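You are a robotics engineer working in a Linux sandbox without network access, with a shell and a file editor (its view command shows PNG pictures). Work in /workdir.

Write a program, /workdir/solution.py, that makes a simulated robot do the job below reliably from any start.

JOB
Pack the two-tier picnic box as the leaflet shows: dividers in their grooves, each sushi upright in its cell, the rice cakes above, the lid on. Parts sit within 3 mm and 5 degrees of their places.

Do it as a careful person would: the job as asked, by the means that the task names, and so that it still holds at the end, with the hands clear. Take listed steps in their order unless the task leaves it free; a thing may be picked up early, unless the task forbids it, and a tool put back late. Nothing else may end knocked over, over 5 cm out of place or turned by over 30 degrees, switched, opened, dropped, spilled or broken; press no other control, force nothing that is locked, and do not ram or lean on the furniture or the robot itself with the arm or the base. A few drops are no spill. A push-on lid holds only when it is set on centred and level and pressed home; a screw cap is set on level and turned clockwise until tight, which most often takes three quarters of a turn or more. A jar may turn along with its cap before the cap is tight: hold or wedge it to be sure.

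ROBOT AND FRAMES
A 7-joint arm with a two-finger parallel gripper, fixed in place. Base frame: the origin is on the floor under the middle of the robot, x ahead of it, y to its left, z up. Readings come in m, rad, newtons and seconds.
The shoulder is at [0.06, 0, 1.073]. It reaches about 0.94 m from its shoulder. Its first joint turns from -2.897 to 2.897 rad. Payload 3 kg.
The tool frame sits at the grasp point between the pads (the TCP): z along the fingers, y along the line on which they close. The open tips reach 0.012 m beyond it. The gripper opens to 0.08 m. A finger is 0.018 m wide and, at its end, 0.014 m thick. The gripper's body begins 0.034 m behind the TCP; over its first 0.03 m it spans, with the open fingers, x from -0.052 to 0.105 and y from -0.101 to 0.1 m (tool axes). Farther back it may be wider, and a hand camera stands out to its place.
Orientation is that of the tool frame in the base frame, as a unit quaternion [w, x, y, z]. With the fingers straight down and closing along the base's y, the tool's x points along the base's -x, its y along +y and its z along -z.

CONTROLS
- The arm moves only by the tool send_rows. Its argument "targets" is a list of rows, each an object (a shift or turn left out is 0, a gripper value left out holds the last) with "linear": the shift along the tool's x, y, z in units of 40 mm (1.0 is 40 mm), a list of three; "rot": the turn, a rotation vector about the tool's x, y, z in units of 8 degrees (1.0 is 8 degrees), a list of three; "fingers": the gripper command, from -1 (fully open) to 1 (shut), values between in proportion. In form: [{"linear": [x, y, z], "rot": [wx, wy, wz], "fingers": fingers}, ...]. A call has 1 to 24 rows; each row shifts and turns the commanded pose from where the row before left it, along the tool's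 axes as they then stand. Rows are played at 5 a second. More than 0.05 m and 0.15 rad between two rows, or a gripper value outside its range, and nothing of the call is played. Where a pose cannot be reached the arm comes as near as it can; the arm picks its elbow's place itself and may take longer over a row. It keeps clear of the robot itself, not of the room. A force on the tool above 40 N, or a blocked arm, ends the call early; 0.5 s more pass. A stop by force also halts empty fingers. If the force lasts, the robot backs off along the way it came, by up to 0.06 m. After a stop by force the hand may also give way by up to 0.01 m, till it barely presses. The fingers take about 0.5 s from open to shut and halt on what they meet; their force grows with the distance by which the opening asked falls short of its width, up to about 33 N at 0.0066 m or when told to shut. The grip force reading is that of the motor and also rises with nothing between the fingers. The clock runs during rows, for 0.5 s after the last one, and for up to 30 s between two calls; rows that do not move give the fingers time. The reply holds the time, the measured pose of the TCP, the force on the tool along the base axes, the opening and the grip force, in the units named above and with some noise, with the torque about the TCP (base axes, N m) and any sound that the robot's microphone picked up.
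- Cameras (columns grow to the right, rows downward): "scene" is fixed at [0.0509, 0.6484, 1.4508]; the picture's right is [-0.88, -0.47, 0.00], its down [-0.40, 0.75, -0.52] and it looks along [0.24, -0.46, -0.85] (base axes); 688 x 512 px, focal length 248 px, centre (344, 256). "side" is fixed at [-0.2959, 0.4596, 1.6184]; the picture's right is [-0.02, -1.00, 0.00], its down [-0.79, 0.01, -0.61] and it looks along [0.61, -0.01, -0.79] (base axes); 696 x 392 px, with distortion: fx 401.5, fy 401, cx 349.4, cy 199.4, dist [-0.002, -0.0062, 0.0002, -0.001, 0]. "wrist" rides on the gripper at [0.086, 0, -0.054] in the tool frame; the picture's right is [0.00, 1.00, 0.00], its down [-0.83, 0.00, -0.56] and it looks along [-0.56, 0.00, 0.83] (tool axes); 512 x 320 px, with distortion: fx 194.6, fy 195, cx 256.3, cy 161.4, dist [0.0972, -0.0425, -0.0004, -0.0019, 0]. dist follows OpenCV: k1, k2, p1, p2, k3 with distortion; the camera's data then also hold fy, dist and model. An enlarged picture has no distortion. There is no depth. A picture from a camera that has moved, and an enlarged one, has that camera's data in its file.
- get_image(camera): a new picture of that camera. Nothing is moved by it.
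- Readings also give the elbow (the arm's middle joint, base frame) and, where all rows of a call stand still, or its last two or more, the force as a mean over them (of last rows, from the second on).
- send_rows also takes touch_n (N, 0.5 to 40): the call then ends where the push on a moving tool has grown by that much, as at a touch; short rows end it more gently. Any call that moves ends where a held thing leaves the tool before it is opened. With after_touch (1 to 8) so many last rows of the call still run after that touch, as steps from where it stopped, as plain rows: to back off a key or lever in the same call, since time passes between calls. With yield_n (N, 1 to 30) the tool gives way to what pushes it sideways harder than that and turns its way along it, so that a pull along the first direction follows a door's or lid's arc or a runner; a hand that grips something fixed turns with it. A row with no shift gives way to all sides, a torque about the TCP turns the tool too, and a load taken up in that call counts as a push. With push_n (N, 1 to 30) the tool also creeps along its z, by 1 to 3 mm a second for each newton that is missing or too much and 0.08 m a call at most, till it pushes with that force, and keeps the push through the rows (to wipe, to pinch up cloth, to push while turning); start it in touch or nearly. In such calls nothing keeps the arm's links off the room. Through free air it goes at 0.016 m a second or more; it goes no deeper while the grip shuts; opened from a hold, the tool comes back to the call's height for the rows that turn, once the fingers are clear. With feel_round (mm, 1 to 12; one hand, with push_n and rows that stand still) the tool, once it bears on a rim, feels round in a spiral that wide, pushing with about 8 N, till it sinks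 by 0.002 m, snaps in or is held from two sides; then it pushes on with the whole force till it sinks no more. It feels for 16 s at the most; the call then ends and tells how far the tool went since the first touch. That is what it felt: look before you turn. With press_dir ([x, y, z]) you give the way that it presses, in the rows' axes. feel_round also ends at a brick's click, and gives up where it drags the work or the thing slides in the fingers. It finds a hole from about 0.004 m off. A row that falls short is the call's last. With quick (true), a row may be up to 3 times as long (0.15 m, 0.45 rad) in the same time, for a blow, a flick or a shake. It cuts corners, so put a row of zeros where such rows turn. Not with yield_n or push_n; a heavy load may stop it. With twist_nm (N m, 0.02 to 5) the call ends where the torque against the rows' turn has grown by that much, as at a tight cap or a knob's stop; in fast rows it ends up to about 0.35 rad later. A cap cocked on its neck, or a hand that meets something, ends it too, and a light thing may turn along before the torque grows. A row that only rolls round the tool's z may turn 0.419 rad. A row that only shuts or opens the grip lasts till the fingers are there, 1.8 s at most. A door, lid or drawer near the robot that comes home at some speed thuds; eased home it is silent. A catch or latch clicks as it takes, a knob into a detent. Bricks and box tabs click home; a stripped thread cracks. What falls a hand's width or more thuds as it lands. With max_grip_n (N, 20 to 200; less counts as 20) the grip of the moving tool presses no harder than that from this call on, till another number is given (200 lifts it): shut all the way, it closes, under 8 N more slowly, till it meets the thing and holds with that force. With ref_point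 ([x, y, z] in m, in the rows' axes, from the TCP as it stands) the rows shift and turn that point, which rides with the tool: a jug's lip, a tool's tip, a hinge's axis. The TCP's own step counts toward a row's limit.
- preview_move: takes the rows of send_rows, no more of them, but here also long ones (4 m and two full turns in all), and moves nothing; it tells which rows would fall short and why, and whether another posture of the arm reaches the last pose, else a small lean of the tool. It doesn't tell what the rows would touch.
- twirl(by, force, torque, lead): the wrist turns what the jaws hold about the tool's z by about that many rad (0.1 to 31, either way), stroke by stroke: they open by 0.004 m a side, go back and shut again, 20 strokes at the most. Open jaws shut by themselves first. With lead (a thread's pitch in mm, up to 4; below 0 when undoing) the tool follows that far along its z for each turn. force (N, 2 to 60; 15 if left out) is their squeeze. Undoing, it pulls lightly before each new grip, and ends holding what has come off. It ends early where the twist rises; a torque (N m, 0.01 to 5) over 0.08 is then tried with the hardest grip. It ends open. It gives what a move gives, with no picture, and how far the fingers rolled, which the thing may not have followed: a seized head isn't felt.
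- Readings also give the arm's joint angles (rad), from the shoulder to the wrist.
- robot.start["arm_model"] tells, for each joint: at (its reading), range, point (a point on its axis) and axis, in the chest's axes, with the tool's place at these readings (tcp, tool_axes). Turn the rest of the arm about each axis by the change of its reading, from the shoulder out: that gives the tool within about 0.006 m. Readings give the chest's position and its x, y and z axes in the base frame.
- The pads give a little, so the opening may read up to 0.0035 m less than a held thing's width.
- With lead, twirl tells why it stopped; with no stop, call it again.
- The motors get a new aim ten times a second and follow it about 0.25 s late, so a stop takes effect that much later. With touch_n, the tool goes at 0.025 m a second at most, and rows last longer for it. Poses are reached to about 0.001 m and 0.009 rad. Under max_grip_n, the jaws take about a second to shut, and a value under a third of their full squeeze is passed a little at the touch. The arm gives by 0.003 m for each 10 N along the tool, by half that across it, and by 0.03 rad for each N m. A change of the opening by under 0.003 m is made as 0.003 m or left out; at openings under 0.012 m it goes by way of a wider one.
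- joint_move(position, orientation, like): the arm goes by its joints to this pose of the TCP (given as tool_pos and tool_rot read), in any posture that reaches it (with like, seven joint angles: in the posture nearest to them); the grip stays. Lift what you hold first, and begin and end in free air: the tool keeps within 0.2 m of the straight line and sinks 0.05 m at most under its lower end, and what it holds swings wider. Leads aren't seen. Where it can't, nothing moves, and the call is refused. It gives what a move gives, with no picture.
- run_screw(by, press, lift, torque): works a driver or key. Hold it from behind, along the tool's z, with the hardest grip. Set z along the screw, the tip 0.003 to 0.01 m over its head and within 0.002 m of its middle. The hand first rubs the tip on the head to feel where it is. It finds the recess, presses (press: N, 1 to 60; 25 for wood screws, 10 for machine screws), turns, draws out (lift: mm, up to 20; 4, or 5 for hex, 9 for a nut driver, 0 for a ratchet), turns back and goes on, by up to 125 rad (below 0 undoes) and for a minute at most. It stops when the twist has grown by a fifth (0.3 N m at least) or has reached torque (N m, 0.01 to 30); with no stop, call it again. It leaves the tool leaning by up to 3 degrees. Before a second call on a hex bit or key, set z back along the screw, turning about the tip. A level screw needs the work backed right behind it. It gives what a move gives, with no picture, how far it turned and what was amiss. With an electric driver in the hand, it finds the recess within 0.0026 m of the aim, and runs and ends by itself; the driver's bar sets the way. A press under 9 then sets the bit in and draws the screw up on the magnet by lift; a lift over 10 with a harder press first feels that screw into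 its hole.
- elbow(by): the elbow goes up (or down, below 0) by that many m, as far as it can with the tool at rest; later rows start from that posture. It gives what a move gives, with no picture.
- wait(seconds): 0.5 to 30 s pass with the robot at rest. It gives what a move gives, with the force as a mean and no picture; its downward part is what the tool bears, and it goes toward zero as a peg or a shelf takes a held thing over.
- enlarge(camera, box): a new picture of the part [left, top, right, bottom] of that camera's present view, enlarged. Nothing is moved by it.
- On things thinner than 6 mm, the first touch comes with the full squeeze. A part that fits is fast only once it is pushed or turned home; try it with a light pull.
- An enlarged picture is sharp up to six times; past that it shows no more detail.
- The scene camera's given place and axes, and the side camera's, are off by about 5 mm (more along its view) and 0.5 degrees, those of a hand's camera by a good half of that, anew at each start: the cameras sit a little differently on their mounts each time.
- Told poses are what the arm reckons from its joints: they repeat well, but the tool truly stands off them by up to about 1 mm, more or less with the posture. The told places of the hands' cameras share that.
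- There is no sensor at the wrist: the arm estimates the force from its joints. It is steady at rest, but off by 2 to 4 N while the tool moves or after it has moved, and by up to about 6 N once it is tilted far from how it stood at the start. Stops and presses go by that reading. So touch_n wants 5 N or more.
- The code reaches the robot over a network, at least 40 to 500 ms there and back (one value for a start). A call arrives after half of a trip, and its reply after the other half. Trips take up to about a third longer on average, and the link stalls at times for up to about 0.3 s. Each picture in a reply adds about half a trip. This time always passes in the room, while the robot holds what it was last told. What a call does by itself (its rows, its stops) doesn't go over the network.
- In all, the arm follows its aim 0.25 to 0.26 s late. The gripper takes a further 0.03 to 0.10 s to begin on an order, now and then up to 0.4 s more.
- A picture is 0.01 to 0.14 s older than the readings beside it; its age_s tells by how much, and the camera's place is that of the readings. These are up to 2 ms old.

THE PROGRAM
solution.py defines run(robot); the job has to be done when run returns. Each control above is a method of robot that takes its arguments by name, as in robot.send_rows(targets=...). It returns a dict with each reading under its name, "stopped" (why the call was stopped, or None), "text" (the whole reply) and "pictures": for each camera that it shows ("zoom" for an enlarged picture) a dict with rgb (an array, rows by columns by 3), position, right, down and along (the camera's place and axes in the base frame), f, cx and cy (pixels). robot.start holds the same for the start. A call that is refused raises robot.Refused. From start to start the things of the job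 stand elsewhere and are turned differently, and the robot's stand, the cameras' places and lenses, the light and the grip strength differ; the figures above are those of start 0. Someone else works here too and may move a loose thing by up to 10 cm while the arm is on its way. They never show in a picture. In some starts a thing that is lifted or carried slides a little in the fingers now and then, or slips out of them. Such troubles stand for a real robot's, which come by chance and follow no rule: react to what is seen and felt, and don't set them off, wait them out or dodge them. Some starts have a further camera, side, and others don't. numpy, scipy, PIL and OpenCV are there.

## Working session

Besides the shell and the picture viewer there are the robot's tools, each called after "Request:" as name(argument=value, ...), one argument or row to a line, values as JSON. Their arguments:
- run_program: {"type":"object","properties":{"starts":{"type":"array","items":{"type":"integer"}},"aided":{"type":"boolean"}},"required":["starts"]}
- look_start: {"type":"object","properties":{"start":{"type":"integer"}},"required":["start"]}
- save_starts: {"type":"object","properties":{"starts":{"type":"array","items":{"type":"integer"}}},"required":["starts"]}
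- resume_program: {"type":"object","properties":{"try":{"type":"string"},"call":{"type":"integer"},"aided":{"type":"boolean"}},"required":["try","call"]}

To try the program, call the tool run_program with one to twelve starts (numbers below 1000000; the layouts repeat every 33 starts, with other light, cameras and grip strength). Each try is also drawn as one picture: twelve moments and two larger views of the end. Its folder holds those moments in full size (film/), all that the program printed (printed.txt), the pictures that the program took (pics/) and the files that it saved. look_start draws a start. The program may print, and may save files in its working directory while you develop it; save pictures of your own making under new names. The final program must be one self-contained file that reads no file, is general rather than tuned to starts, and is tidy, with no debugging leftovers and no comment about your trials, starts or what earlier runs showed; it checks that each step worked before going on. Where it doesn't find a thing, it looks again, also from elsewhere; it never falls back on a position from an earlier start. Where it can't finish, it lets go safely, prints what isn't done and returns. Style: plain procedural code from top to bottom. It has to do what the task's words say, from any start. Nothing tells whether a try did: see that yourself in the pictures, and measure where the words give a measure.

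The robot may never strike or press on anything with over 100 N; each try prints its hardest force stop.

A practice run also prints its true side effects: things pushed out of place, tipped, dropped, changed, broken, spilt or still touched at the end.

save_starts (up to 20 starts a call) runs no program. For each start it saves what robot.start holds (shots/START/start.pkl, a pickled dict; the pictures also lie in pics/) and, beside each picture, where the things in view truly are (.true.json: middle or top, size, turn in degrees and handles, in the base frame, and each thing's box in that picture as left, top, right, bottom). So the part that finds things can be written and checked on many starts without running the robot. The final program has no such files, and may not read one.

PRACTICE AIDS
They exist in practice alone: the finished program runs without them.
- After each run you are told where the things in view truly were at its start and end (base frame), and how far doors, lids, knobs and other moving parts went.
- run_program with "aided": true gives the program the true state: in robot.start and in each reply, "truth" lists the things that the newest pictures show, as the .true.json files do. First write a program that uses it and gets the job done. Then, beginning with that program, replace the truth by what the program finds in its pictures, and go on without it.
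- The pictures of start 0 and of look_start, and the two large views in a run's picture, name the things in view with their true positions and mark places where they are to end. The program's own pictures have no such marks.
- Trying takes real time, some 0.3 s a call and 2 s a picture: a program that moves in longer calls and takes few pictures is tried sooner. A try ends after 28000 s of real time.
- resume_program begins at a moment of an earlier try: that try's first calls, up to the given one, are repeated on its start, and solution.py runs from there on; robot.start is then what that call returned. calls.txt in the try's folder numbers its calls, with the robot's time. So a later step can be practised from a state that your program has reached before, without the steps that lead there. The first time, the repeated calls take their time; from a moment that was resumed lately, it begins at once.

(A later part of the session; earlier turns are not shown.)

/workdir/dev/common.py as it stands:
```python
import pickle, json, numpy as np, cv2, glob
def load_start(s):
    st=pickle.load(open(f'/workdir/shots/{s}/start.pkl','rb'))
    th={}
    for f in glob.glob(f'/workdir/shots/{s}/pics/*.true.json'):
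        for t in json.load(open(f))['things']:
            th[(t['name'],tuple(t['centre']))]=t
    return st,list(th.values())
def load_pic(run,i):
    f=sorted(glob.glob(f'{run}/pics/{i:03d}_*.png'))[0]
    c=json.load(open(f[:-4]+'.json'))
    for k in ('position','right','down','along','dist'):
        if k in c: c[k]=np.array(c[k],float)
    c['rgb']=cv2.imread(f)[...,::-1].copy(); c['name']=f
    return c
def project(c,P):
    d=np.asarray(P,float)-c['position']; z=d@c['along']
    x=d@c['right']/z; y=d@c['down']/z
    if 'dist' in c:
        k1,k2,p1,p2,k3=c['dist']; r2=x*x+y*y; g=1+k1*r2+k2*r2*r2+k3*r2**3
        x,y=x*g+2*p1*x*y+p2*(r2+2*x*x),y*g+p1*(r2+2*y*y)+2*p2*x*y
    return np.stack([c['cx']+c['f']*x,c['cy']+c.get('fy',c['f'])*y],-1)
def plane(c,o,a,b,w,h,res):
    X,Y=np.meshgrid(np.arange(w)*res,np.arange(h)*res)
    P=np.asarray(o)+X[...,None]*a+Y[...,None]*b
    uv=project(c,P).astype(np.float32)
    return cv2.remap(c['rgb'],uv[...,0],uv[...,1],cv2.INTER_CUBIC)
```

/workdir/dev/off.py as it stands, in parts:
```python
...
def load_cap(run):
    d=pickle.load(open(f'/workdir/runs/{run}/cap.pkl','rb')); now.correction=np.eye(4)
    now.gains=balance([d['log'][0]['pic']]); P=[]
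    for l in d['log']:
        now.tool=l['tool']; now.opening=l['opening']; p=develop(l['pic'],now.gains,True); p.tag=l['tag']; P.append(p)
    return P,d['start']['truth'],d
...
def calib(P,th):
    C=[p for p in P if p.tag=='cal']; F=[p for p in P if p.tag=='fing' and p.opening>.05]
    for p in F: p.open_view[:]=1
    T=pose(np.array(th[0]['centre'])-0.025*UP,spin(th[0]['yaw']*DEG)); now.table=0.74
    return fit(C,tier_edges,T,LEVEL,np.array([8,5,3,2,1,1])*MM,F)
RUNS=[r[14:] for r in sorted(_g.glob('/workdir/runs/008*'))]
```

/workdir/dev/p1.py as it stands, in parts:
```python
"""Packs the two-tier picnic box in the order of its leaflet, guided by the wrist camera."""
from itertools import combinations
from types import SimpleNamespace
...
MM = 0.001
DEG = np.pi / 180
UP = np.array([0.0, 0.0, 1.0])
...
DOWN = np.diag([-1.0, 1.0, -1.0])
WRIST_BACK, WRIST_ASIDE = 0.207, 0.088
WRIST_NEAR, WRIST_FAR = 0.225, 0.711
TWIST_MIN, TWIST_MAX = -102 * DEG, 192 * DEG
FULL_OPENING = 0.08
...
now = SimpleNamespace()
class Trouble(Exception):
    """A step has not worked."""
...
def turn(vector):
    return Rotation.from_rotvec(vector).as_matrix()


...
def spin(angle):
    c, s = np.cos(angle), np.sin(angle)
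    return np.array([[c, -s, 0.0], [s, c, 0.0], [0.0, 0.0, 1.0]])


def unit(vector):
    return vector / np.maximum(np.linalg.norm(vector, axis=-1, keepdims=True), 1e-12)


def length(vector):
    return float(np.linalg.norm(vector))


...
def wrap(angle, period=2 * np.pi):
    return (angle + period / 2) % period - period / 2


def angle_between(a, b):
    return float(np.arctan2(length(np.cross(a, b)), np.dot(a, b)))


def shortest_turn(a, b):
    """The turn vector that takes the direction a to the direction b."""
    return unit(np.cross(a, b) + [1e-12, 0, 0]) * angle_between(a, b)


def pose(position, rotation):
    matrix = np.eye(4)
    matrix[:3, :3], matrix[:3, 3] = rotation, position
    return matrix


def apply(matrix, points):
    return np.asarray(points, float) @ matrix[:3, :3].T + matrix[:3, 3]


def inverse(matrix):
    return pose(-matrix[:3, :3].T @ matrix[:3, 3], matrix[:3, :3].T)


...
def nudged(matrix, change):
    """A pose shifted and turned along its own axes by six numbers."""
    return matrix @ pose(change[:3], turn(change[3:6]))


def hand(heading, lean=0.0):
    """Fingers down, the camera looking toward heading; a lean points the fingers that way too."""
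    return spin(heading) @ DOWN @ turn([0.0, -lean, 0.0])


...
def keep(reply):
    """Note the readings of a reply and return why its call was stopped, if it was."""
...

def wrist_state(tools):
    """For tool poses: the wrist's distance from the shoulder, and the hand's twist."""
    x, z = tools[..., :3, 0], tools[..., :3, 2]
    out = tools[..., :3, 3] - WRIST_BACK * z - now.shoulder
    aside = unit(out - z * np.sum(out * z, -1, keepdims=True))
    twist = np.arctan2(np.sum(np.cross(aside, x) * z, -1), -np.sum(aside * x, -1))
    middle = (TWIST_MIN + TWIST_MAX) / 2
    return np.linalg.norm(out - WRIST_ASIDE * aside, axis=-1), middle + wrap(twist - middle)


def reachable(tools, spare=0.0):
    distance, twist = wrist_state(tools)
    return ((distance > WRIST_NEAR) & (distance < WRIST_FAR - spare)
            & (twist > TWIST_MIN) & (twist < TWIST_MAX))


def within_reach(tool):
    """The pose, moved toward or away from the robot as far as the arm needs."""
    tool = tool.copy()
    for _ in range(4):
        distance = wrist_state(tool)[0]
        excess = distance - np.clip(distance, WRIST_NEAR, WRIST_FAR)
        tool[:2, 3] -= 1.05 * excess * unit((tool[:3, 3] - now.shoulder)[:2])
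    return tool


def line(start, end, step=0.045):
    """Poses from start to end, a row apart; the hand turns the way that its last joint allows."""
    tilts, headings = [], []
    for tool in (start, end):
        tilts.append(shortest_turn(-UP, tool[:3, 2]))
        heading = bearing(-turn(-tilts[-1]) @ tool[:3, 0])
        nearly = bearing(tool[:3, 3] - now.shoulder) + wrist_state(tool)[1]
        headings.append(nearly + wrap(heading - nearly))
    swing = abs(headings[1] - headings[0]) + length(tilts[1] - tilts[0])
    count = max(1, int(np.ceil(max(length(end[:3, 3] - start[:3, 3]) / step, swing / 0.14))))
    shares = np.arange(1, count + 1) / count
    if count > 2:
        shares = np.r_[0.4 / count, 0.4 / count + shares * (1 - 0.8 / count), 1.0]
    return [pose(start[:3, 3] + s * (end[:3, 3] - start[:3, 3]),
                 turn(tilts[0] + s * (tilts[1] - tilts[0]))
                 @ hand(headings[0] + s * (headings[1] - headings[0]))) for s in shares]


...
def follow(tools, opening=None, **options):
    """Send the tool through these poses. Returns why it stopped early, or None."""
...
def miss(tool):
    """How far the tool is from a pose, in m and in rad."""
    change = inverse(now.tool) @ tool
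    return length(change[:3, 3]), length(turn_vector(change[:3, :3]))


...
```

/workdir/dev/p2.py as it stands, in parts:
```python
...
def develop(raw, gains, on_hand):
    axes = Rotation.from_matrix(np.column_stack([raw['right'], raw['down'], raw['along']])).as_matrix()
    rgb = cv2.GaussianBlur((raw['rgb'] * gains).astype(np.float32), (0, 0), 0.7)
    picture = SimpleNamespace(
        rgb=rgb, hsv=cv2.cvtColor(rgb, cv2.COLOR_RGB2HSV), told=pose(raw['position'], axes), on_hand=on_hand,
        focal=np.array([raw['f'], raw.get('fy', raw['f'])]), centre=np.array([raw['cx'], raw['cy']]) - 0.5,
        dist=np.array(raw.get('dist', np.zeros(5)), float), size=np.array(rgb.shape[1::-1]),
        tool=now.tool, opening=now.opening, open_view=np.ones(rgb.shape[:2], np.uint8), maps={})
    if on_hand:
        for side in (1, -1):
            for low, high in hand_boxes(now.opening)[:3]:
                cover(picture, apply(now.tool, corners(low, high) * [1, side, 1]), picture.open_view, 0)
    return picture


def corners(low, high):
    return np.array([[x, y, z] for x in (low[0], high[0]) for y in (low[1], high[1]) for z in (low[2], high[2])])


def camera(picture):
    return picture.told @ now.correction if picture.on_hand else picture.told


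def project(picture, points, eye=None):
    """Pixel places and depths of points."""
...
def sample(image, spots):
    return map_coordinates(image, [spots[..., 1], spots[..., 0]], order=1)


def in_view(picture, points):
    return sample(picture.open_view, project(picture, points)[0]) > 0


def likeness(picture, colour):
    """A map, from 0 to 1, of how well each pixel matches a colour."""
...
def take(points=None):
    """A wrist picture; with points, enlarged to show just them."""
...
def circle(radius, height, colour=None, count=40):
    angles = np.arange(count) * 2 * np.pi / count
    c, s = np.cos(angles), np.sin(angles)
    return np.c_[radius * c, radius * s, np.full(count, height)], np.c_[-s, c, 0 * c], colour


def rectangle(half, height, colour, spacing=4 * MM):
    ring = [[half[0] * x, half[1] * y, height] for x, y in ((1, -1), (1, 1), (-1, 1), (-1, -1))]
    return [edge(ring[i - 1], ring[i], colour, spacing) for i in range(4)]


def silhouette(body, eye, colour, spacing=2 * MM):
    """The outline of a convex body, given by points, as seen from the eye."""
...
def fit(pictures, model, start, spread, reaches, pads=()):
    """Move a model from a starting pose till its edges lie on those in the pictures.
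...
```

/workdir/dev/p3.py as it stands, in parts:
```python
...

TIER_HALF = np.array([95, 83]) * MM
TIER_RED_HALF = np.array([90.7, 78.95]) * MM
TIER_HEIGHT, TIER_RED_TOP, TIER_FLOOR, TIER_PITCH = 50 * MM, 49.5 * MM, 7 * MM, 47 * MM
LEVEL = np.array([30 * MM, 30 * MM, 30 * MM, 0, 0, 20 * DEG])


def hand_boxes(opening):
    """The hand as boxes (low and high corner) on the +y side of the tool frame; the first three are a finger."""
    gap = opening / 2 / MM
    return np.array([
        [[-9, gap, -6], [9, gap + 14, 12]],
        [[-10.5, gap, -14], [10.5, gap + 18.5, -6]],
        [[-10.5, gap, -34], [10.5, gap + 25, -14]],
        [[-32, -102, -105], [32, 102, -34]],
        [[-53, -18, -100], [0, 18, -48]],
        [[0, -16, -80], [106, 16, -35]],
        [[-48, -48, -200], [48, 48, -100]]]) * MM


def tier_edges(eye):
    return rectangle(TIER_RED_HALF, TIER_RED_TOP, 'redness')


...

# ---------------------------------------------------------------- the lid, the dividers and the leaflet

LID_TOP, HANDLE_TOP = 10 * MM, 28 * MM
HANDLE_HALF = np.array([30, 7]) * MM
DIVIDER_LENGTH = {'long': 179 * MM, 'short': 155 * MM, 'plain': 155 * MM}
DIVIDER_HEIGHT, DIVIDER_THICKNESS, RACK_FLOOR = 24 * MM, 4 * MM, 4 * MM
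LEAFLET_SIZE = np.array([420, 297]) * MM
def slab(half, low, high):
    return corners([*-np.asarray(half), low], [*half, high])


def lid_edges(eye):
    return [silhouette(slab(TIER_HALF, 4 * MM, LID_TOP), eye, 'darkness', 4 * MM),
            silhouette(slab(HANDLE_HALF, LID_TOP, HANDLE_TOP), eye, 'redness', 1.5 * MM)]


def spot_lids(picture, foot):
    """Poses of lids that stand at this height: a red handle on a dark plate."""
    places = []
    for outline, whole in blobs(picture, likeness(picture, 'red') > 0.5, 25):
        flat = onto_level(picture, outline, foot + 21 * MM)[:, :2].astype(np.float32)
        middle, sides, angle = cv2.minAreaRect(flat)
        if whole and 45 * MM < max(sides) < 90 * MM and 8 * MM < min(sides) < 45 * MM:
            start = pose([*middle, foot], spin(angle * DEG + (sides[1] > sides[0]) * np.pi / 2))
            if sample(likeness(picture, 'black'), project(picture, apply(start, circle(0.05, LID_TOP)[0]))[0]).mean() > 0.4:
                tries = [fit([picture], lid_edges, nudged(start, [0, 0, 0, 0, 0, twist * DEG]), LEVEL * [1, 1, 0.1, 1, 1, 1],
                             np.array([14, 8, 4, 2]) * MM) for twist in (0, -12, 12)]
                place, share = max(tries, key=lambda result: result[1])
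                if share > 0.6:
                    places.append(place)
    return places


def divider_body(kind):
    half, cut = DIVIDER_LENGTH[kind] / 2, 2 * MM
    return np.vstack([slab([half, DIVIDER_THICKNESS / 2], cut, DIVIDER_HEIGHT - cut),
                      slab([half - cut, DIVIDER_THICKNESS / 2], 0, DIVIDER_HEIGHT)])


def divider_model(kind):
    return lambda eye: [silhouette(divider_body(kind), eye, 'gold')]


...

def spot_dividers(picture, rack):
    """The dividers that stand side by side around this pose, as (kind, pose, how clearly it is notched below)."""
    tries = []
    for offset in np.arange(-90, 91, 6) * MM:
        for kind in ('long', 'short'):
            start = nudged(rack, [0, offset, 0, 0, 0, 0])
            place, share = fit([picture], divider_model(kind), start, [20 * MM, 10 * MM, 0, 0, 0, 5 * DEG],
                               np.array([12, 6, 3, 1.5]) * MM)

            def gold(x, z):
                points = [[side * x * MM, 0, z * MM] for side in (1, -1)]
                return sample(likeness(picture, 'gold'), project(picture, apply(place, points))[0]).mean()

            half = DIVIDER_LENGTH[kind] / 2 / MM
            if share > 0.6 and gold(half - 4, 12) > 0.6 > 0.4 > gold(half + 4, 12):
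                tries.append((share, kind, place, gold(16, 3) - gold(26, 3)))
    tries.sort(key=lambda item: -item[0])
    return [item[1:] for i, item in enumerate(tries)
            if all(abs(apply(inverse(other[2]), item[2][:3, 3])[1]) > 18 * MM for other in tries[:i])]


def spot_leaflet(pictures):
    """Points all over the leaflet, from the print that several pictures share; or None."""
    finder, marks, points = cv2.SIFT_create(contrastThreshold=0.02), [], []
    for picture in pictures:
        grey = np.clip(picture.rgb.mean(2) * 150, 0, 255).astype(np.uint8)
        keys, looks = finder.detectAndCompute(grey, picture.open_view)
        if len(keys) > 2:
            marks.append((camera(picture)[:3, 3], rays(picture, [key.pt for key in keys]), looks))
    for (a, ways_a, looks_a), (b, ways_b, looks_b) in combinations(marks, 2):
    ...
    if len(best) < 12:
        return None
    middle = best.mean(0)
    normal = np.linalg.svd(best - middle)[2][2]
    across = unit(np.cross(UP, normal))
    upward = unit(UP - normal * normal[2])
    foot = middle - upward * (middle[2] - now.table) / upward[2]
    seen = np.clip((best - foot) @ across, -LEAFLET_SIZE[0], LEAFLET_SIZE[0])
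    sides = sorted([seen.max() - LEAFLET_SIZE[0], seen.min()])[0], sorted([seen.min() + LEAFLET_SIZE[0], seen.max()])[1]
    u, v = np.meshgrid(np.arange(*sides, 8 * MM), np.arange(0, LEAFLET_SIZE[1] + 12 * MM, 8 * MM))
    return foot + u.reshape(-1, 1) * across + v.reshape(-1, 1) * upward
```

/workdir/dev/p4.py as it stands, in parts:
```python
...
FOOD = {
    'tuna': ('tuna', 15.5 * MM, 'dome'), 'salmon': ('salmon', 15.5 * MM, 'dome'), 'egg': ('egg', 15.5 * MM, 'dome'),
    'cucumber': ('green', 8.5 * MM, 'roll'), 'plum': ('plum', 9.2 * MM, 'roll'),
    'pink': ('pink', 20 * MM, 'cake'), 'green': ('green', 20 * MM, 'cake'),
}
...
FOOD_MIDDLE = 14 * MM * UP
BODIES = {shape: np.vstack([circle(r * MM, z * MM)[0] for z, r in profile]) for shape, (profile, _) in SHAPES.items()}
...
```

```bash
cd /workdir
python3 - <<'E'
s=open('dev/p3.py').read()
a=s.index("def hand_boxes"); b=s.index("def tier_edges")
s=s[:a]+s[b:]
s=s.replace("TIER_HALF = np.array([95, 83]) * MM\n","TIER_HALF, TIER_INNER_HALF = np.array([95, 83]) * MM, np.array([90, 78]) * MM\n")
s=s.replace("LEVEL = np.array","RIB_TOP, LONG_GROOVE, SHORT_GROOVE = 32 * MM, 26 * MM, 30 * MM\nLEVEL = np.array")
a=s.index("def lid_edges"); b=s.index("def spot_lids")
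s=s[:a]+'''def bevelled(half, low, high, cut):
    return np.vstack([slab(half, low, high - cut), slab(half - cut, low, high)])


def lid_edges(eye):
    return [silhouette(bevelled(TIER_HALF - 0.5 * MM, 4.7 * MM, LID_TOP, 2.2 * MM), eye, 'darkness', 4 * MM),
            silhouette(bevelled(HANDLE_HALF, 10.7 * MM, HANDLE_TOP, 1.5 * MM), eye, 'redness', 1.5 * MM)]


'''+s[b:]
s=s.replace("LEVEL * [1, 1, 0.1, 1, 1, 1]","LEVEL * [1, 1, 0, 1, 1, 1]")
s=s.replace('''

# ---------------------------------------------------------------- the lid,''','''

def grooves(picture, place):
    """Above zero where the walls of a tier show the lower tier's grooves rather than the upper's."""
    eye, contrasts = apply(inverse(place), camera(picture)[:3, 3]), {True: [], False: []}
    for axis, side in ((0, 1), (0, -1), (1, 1), (1, -1)):
        if side * eye[axis] < TIER_INNER_HALF[axis] - 0.04:
            for along in np.array([-1, 0, 1]) * (LONG_GROOVE, SHORT_GROOVE)[axis]:
                points = np.full((25, 3), 24 * MM)
                points[:, axis] = side * (TIER_INNER_HALF[axis] - MM)
                points[:, 1 - axis] = along + np.linspace(-9, 9, 25) * MM
                points = apply(place, points)
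                if in_view(picture, points).all():
                    shade = np.log(sample(picture.rgb[..., 0], project(picture, points)[0]) + 0.05)
                    contrasts[bool(along)].append(np.ptp(shade - gaussian_filter1d(shade, 6)))
    return np.mean(contrasts[True] or [0]) - np.mean(contrasts[False] or [0])


# ---------------------------------------------------------------- the lid,''')
a=s.index("def spot_dividers"); b=s.index("def spot_leaflet")
s=s[:a]+'''def goldness(picture, place, x, z):
    """How golden a picture is at two mirrored places on a divider."""
    points = apply(place, [[x, 0, z], [-x, 0, z]])
    return sample(likeness(picture, 'gold'), project(picture, points)[0]).mean()


def spot_dividers(picture, rack):
    """The dividers that stand side by side around this pose, as (long or short, pose)."""
    tries = []
    for offset in np.arange(-90, 91, 6) * MM:
        for kind in ('long', 'short'):
            place, share = fit([picture], divider_model(kind), nudged(rack, [0, offset, 0, 0, 0, 0]),
                               [20 * MM, 10 * MM, 0, 0, 0, 5 * DEG], np.array([12, 6, 3, 1.5]) * MM)
            inside, outside = (goldness(picture, place, DIVIDER_LENGTH[kind] / 2 + step, 21 * MM)
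                               for step in (-5 * MM, 5 * MM))
            if share > 0.5 and inside - outside > 0.3:
                tries.append((share + 0.3 * (inside - outside), kind, place))
    tries.sort(key=lambda item: -item[0])
    return [item[1:] for i, item in enumerate(tries)
            if all(abs(apply(inverse(other[2]), item[2][:3, 3])[1]) > 18 * MM for other in tries[:i])]


'''+s[b:]
s=s.replace("silhouette(divider_body(kind), eye, 'gold')","silhouette(divider_body(kind), eye, 'gold', 1.2 * MM)")
s=s.replace("sides = sorted([seen.max() - LEAFLET_SIZE[0], seen.min()])[0], sorted([seen.min() + LEAFLET_SIZE[0], seen.max()])[1]","sides = min(seen.max() - LEAFLET_SIZE[0], seen.min()), max(seen.min() + LEAFLET_SIZE[0], seen.max())")
open('dev/p3.py','w').write(s)
s=open('dev/p1.py').read()
s=s.replace("from itertools import combinations","from dataclasses import dataclass\nfrom itertools import combinations, product")
s=s.replace('''def wrist_state(tools):
    """For tool poses: the wrist's distance from the shoulder, and the hand's twist."""''','''def hand_boxes(opening):
    """The hand as boxes (low and high corner), mirrored in the tool's y; the first four are a finger."""
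    gap = opening / 2 / MM
    return np.array([
        [[-9, gap, -6], [9, gap + 14, 12]],
        [[-10.5, gap, -13], [10.5, gap + 17.5, -6]],
        [[-10.5, gap, -18], [10.5, gap + 21, -13]],
        [[-10.5, gap, -34], [10.5, gap + 24.5, -18]],
        [[-32, -102, -105], [32, 102, -34]],
        [[-53, -18, -100], [0, 18, -48]],
        [[0, -17, -80], [106, 17, -35]],
        [[-50, -50, -270], [50, 50, -100]]]) * MM


def wrist_state(tools):
    """For tool poses: the wrist's distance from the shoulder, the hand's twist, and the wrist's place."""''')
s=s.replace('''    return np.linalg.norm(out - WRIST_ASIDE * aside, axis=-1), middle + wrap(twist - middle)''','''    wrist = out - WRIST_ASIDE * aside
    return np.linalg.norm(wrist, axis=-1), middle + wrap(twist - middle), now.shoulder + wrist''')
a=s.index("def reachable"); b=s.index("def within_reach")
s=s[:a]+s[b:]
s=s.replace("WRIST_BACK, WRIST_ASIDE = 0.207, 0.088","WRIST_BACK, WRIST_ASIDE, WRIST_RADIUS = 0.207, 0.088, 0.068")
s=s.replace('''    if count > 2:
        shares''','''    if count > 1:
        shares''')
open('dev/p1.py','w').write(s)
s=open('dev/p2.py').read().replace("hand_boxes(now.opening)[:3]","hand_boxes(now.opening)[:4]"); open('dev/p2.py','w').write(s)
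E
cat > dev/p5.py <<'E'


# ---------------------------------------------------------------- what stands where, and the room between

@dataclass(eq=False)
class Thing:
    kind: str
    place: np.ndarray
    host: object = None     # the tier in or on which it has been set


def ring_points(half, height, spacing):
    return np.vstack([points for points, _, _ in rectangle(half, height, None, spacing)])


def sheet_points(half, height, spacing):
    x, y = np.meshgrid(*(np.linspace(-size, size, round(2 * size / spacing) + 1) for size in half))
    return np.c_[x.ravel(), y.ravel(), np.full(x.size, height)]


def surface_points(kind):
    """Points on those parts of a thing that the hand could run into."""
    if kind in FOOD:
        return BODIES[FOOD[kind][2]]
    if kind in DIVIDER_LENGTH:
        return np.vstack([ring_points([DIVIDER_LENGTH[kind] / 2, DIVIDER_THICKNESS / 2], height, spacing)
                          for height, spacing in ((DIVIDER_HEIGHT, 1.5 * MM), (12 * MM, 4 * MM), (0, 20 * MM))])
    if kind == 'lid':
        return np.vstack([sheet_points(TIER_HALF, LID_TOP, 7 * MM), sheet_points(HANDLE_HALF, HANDLE_TOP, 3 * MM),
                          ring_points(TIER_HALF, LID_TOP, 2 * MM), ring_points(TIER_HALF, 0, 20 * MM)])
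    ribs = [(0, TIER_INNER_HALF[1] - 3 * MM)] if kind == 'upper' else [
        (SHORT_GROOVE, TIER_INNER_HALF[1] - 3 * MM), (TIER_INNER_HALF[0] - 3 * MM, LONG_GROOVE)]
    return np.vstack([ring_points(TIER_INNER_HALF, TIER_HEIGHT, MM), ring_points(TIER_HALF, TIER_HEIGHT, 2 * MM),
                      ring_points(TIER_INNER_HALF, 32 * MM, 4 * MM), sheet_points(TIER_INNER_HALF, TIER_FLOOR, 12 * MM)]
                     + [ring_points(TIER_HALF, height * MM, 5 * MM) for height in (0, 17, 34)]
                     + [sheet_points([4 * MM, 4 * MM], RIB_TOP, 4 * MM) + [x * a, y * b, 0]
                        for (x, y), a, b in product(ribs, (1, -1), (1, -1))])


SURFACES = {kind: surface_points(kind) for kind in [*FOOD, *DIVIDER_LENGTH, 'lid', 'lower', 'upper']}


def things(*kinds):
    return [thing for thing in now.things if thing.kind in kinds]


def loose(*kinds):
    return [thing for thing in things(*kinds) if thing.host is None and thing is not now.held]


def relocate(thing, place):
    """Note a thing's new pose; what has been set in it goes along."""
    for guest in now.things:
        if guest.host is thing:
            relocate(guest, place @ inverse(thing.place) @ guest.place)
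    thing.place = place


def obstacles(*but):
    return np.vstack([now.leaflet, now.rails] + [apply(thing.place, SURFACES[thing.kind]) for thing in now.things
                                                 if thing not in but and thing is not now.held])


def around(points, centre, close=0.07, far=0.26):
    """All the points close to a place, and some of those farther off."""
    distance = np.linalg.norm(points[:, :2] - centre[:2], axis=1)
    return np.vstack([points[distance < close], points[(distance >= close) & (distance < far)][::3]])


def box_distance(boxes, points):
    if not len(points):
        return 1.0
    gaps = np.maximum(boxes[:, None, 0] - points, points - boxes[:, None, 1])
    outside = np.maximum(gaps, 0)
    return float(np.sqrt(np.einsum('ijk,ijk->ij', outside, outside).min()) or gaps.max(2).min())


def lowest(tool, boxes):
    """The height of the lowest corner of some of the hand's boxes."""
    slope = tool[2, :3] * [1, -np.sign(tool[2, 1]), 1]
    return tool[2, 3] + np.minimum(boxes[:, 0] * slope, boxes[:, 1] * slope).sum(1).min()


def clearance(tool, opening, points, floor=None, load=None):
    """The least distance of the hand, the wrist and a load from the points and from a level floor."""
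    floor = now.table if floor is None else floor
    boxes, local, wrist = hand_boxes(opening), apply(inverse(tool), points), wrist_state(tool)[2]
    local[:, 1] = np.abs(local[:, 1])
    room = min(box_distance(boxes, local[local[:, 2] < 0.04]), lowest(tool, boxes) - floor,
               min(np.linalg.norm(points - wrist, axis=1).min(initial=1), wrist[2] - floor) - WRIST_RADIUS)
    if load is not None:
        place, surface = tool @ inverse(now.grip), SURFACES[load.kind]
        extent = np.array([surface.min(0), surface.max(0)])
        room = min(room, box_distance(extent[None], apply(inverse(place), points)),
                   apply(place, corners(*extent))[:, 2].min() - floor)
    return room


def strain(tools, spare=5 * MM):
    """How awkward tool poses are for the arm; infinite beyond its reach."""
    distance, twist, _ = wrist_state(tools)
    lean = np.arccos(np.clip(-tools[..., 2, 2], -1, 1))
    end_stop = np.minimum(twist - TWIST_MIN, TWIST_MAX - twist)
    cost = ((lean / (30 * DEG)) ** 2 + np.maximum(0, 1 - (WRIST_FAR - distance) / 0.03) ** 2
            + np.maximum(0, 1 - end_stop / (20 * DEG)) + 0.08 * np.abs(twist - wrist_state(now.tool)[1]))
    possible = (distance > WRIST_NEAR) & (distance < WRIST_FAR - spare) & (end_stop > spare * 10) & (lean < 56 * DEG)
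    return np.where(possible, cost, np.inf)


def best_tool(tools, extra, opening, points, ample, least, bound=np.inf, spare=5 * MM):
    """The easiest of these tool poses that leaves room for the hand, as (cost, index)."""
    costs, best = strain(tools, spare) + extra, (bound, None)
    for index in np.argsort(costs):
        if costs[index] >= best[0]:
            break
        room = clearance(tools[index], opening, points)
        cost = costs[index] + 3 * max(0, (ample - room) / (ample - least)) ** 2
        if room >= least and cost < best[0]:
            best = cost, index
    return best if best[1] is not None else (np.inf, None)


# ---------------------------------------------------------------- travelling and looking

def lifted(tool, height, pull=0.0):
    """The pose at another height, drawn toward the robot by pull."""
    toward = unit((now.shoulder - tool[:3, 3]) * [1, 1, 0])
    return within_reach(pose(tool[:3, 3] + (height - tool[2, 3]) * UP + pull * toward, tool[:3, :3]))


def route(goal, opening):
    """Stations of the lowest way up, across and down that keeps clear of everything."""
    points, start = obstacles(), now.tool

    def free(a, b, margin, floor=None):
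        return all(clearance(tool, opening, around(points, tool[:3, 3], far=0.32), floor, now.held) > margin
                   for tool in map(within_reach, line(a, b, 0.015)))

    ends = [min(clearance(tool, opening, points, None, now.held), 8 * MM) - 1.5 * MM for tool in (start, goal)]
    far = length((goal - start)[:2, 3]) > 0.03
    for rise, pull in product((0, 0.015, 0.03, 0.05, 0.08, 0.12, 0.17, 0.24), (0, 0.1)):
        height = max(start[2, 3], goal[2, 3]) + rise
        over = [lifted(start, height), lifted(start, height, pull), lifted(goal, height, pull), lifted(goal, height)]
        if (all(free(a, b, 12 * MM, now.table + 0.045 * far) for a, b in zip(over, over[1:]))
                and free(start, over[0], ends[0]) and free(over[3], goal, ends[1])):
            return [start, *over, goal]
    raise Trouble('there is no free way for the hand')


def travel(goal, opening=None):
    """Go to a pose in free air. A stop on the way is a reason to check what is held."""
    for _ in range(4):
        if abs(now.joints[2]) > 1.0:
            keep(now.robot.elbow(by=0.2))
        stations = route(goal, max(now.opening, opening or 0))
        step = 0.028 if now.held is not None else 0.045
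        path = [within_reach(tool) for a, b in zip(stations, stations[1:])
                if np.abs(a - b).max() > MM for tool in line(a, b, step)]
        stopped = follow(path or [goal], opening)
        distance, angle = miss(within_reach(goal))
        if stopped and now.held is not None:
            check_grip()
        if not stopped and distance < 6 * MM and angle < 3 * DEG:
            return
    raise Trouble('the arm does not get to its pose')


def viewpoint(point, distance, slant=32 * DEG, headings=None, earlier=(), but=()):
    """A tool pose from which the camera sees a point well, and from another side than the earlier pictures."""
    options, points = [], around(obstacles(*but), point, far=0.4)
    headings = np.arange(0, 360, 15) * DEG if headings is None else headings
    for heading, farther in product(headings, (1, 1.3, 1.7)):
        way = np.sin(slant) * spin(heading)[:, 0] - np.cos(slant) * UP
        tool = within_reach(pose(point - farther * distance * way - hand(heading) @ now.mount[:3, 3], hand(heading)))
        eye = tool @ now.mount
        sight = unit(point - eye[:3, 3])
        stray = angle_between(sight, way)
        alike = sum(max(0, 1 - angle_between(sight, point - camera(other)[:3, 3]) / (65 * DEG)) for other in earlier)
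        if stray < 24 * DEG:
            cost = strain(lifted(tool, tool[2, 3], 0.03), 0) + 2 * stray + farther + 4 * alike
            options.append((cost, tool, sight))
    best, whole = (np.inf, None), around(obstacles(), point, far=0.4)
    for cost, tool, sight in sorted(options, key=lambda option: option[0]):
        if cost < best[0] and clearance(tool, FULL_OPENING, whole, None, now.held) > 15 * MM:
            ahead = (point - points) @ sight
            aside = np.linalg.norm(np.cross(points - point, sight), axis=1)[ahead > 8 * MM]
            cost += 3 * max(0, 1 - aside.min(initial=1) / (18 * MM))
            best = min(best, (cost, tool), key=lambda option: option[0])
    if best[1] is None:
        raise Trouble('the camera cannot get a view')
    return best[1]


def close_up(thing, margin=8 * MM):
    """An enlarged picture of the place where a thing is thought to be."""
    if thing.kind in FOOD:
        middle = apply(thing.place, FOOD_MIDDLE)
        across = turn(shortest_turn(UP, middle - apply(now.tool, now.mount[:3, 3])))
        return take(middle + circle(24 * MM + margin, 0)[0] @ across.T)
    surface = SURFACES[thing.kind]
    return take(apply(thing.place, corners(surface.min(0) - margin, surface.max(0) + margin)))
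E
cat > tmp/t12.py <<'E'
import sys; sys.path.insert(0,'dev')
from off import *
for r in RUNS:
    P,th,d=load_cap(r); T,_=calib(P,th); U=pose(np.array(th[1]['centre'])-.025*UP,spin(th[1]['yaw']*DEG))
    print(r[-2:],np.round([grooves(p,T) for p in P if p.tag=='cal'],2),np.round([grooves(p,T) for p in P[:6] if p.tag in('first','survey')],2),'upper',np.round([grooves(p,fit([p],tier_edges,U,LEVEL,[.004,.002])[0]) for p in P[:6] if p.tag in('first','survey')],2))
E
python3 tmp/t12.py
```

```text
33 [0.59 0.5  0.4  0.4 ] [0.09 0.1 ] upper [-0.03 -0.06]
36 [0.58 0.48 0.36 0.41] [0.1  0.05] upper [-0.06 -0.06]
37 [0.59 0.46 0.32 0.54] [0.08 0.09] upper [-0.06  0.01]
38 [0.51 0.47 0.36 0.33] [0.09 0.03] upper [ 0.02 -0.07]
39 [0.57 0.56 0.4  0.4 ] [0.04 0.06] upper [-0.04 -0.05]
41 [0.67 0.58 0.41 0.46] [0.08 0.12] upper [-0.1   0.01]
43 [0.61 0.5  0.38 0.46] [0.08 0.08] upper [-0.05  0.01]
44 [0.53 0.55 0.43 0.51] [0.08 0.09] upper [-0.05  0.01]
46 [0.69 0.62 0.45 0.5 ] [0.12 0.09] upper [-0.08  0.01]
48 [0.65 0.52 0.37 0.41] [0.08 0.1 ] upper [-0.06  0.  ]
49 [0.55 0.56 0.38 0.39] [0.1  0.12] upper [-0.06  0.  ]
50 [0.66 0.56 0.41 0.52] [0.06 0.1 ] upper [-0.09  0.01]
```

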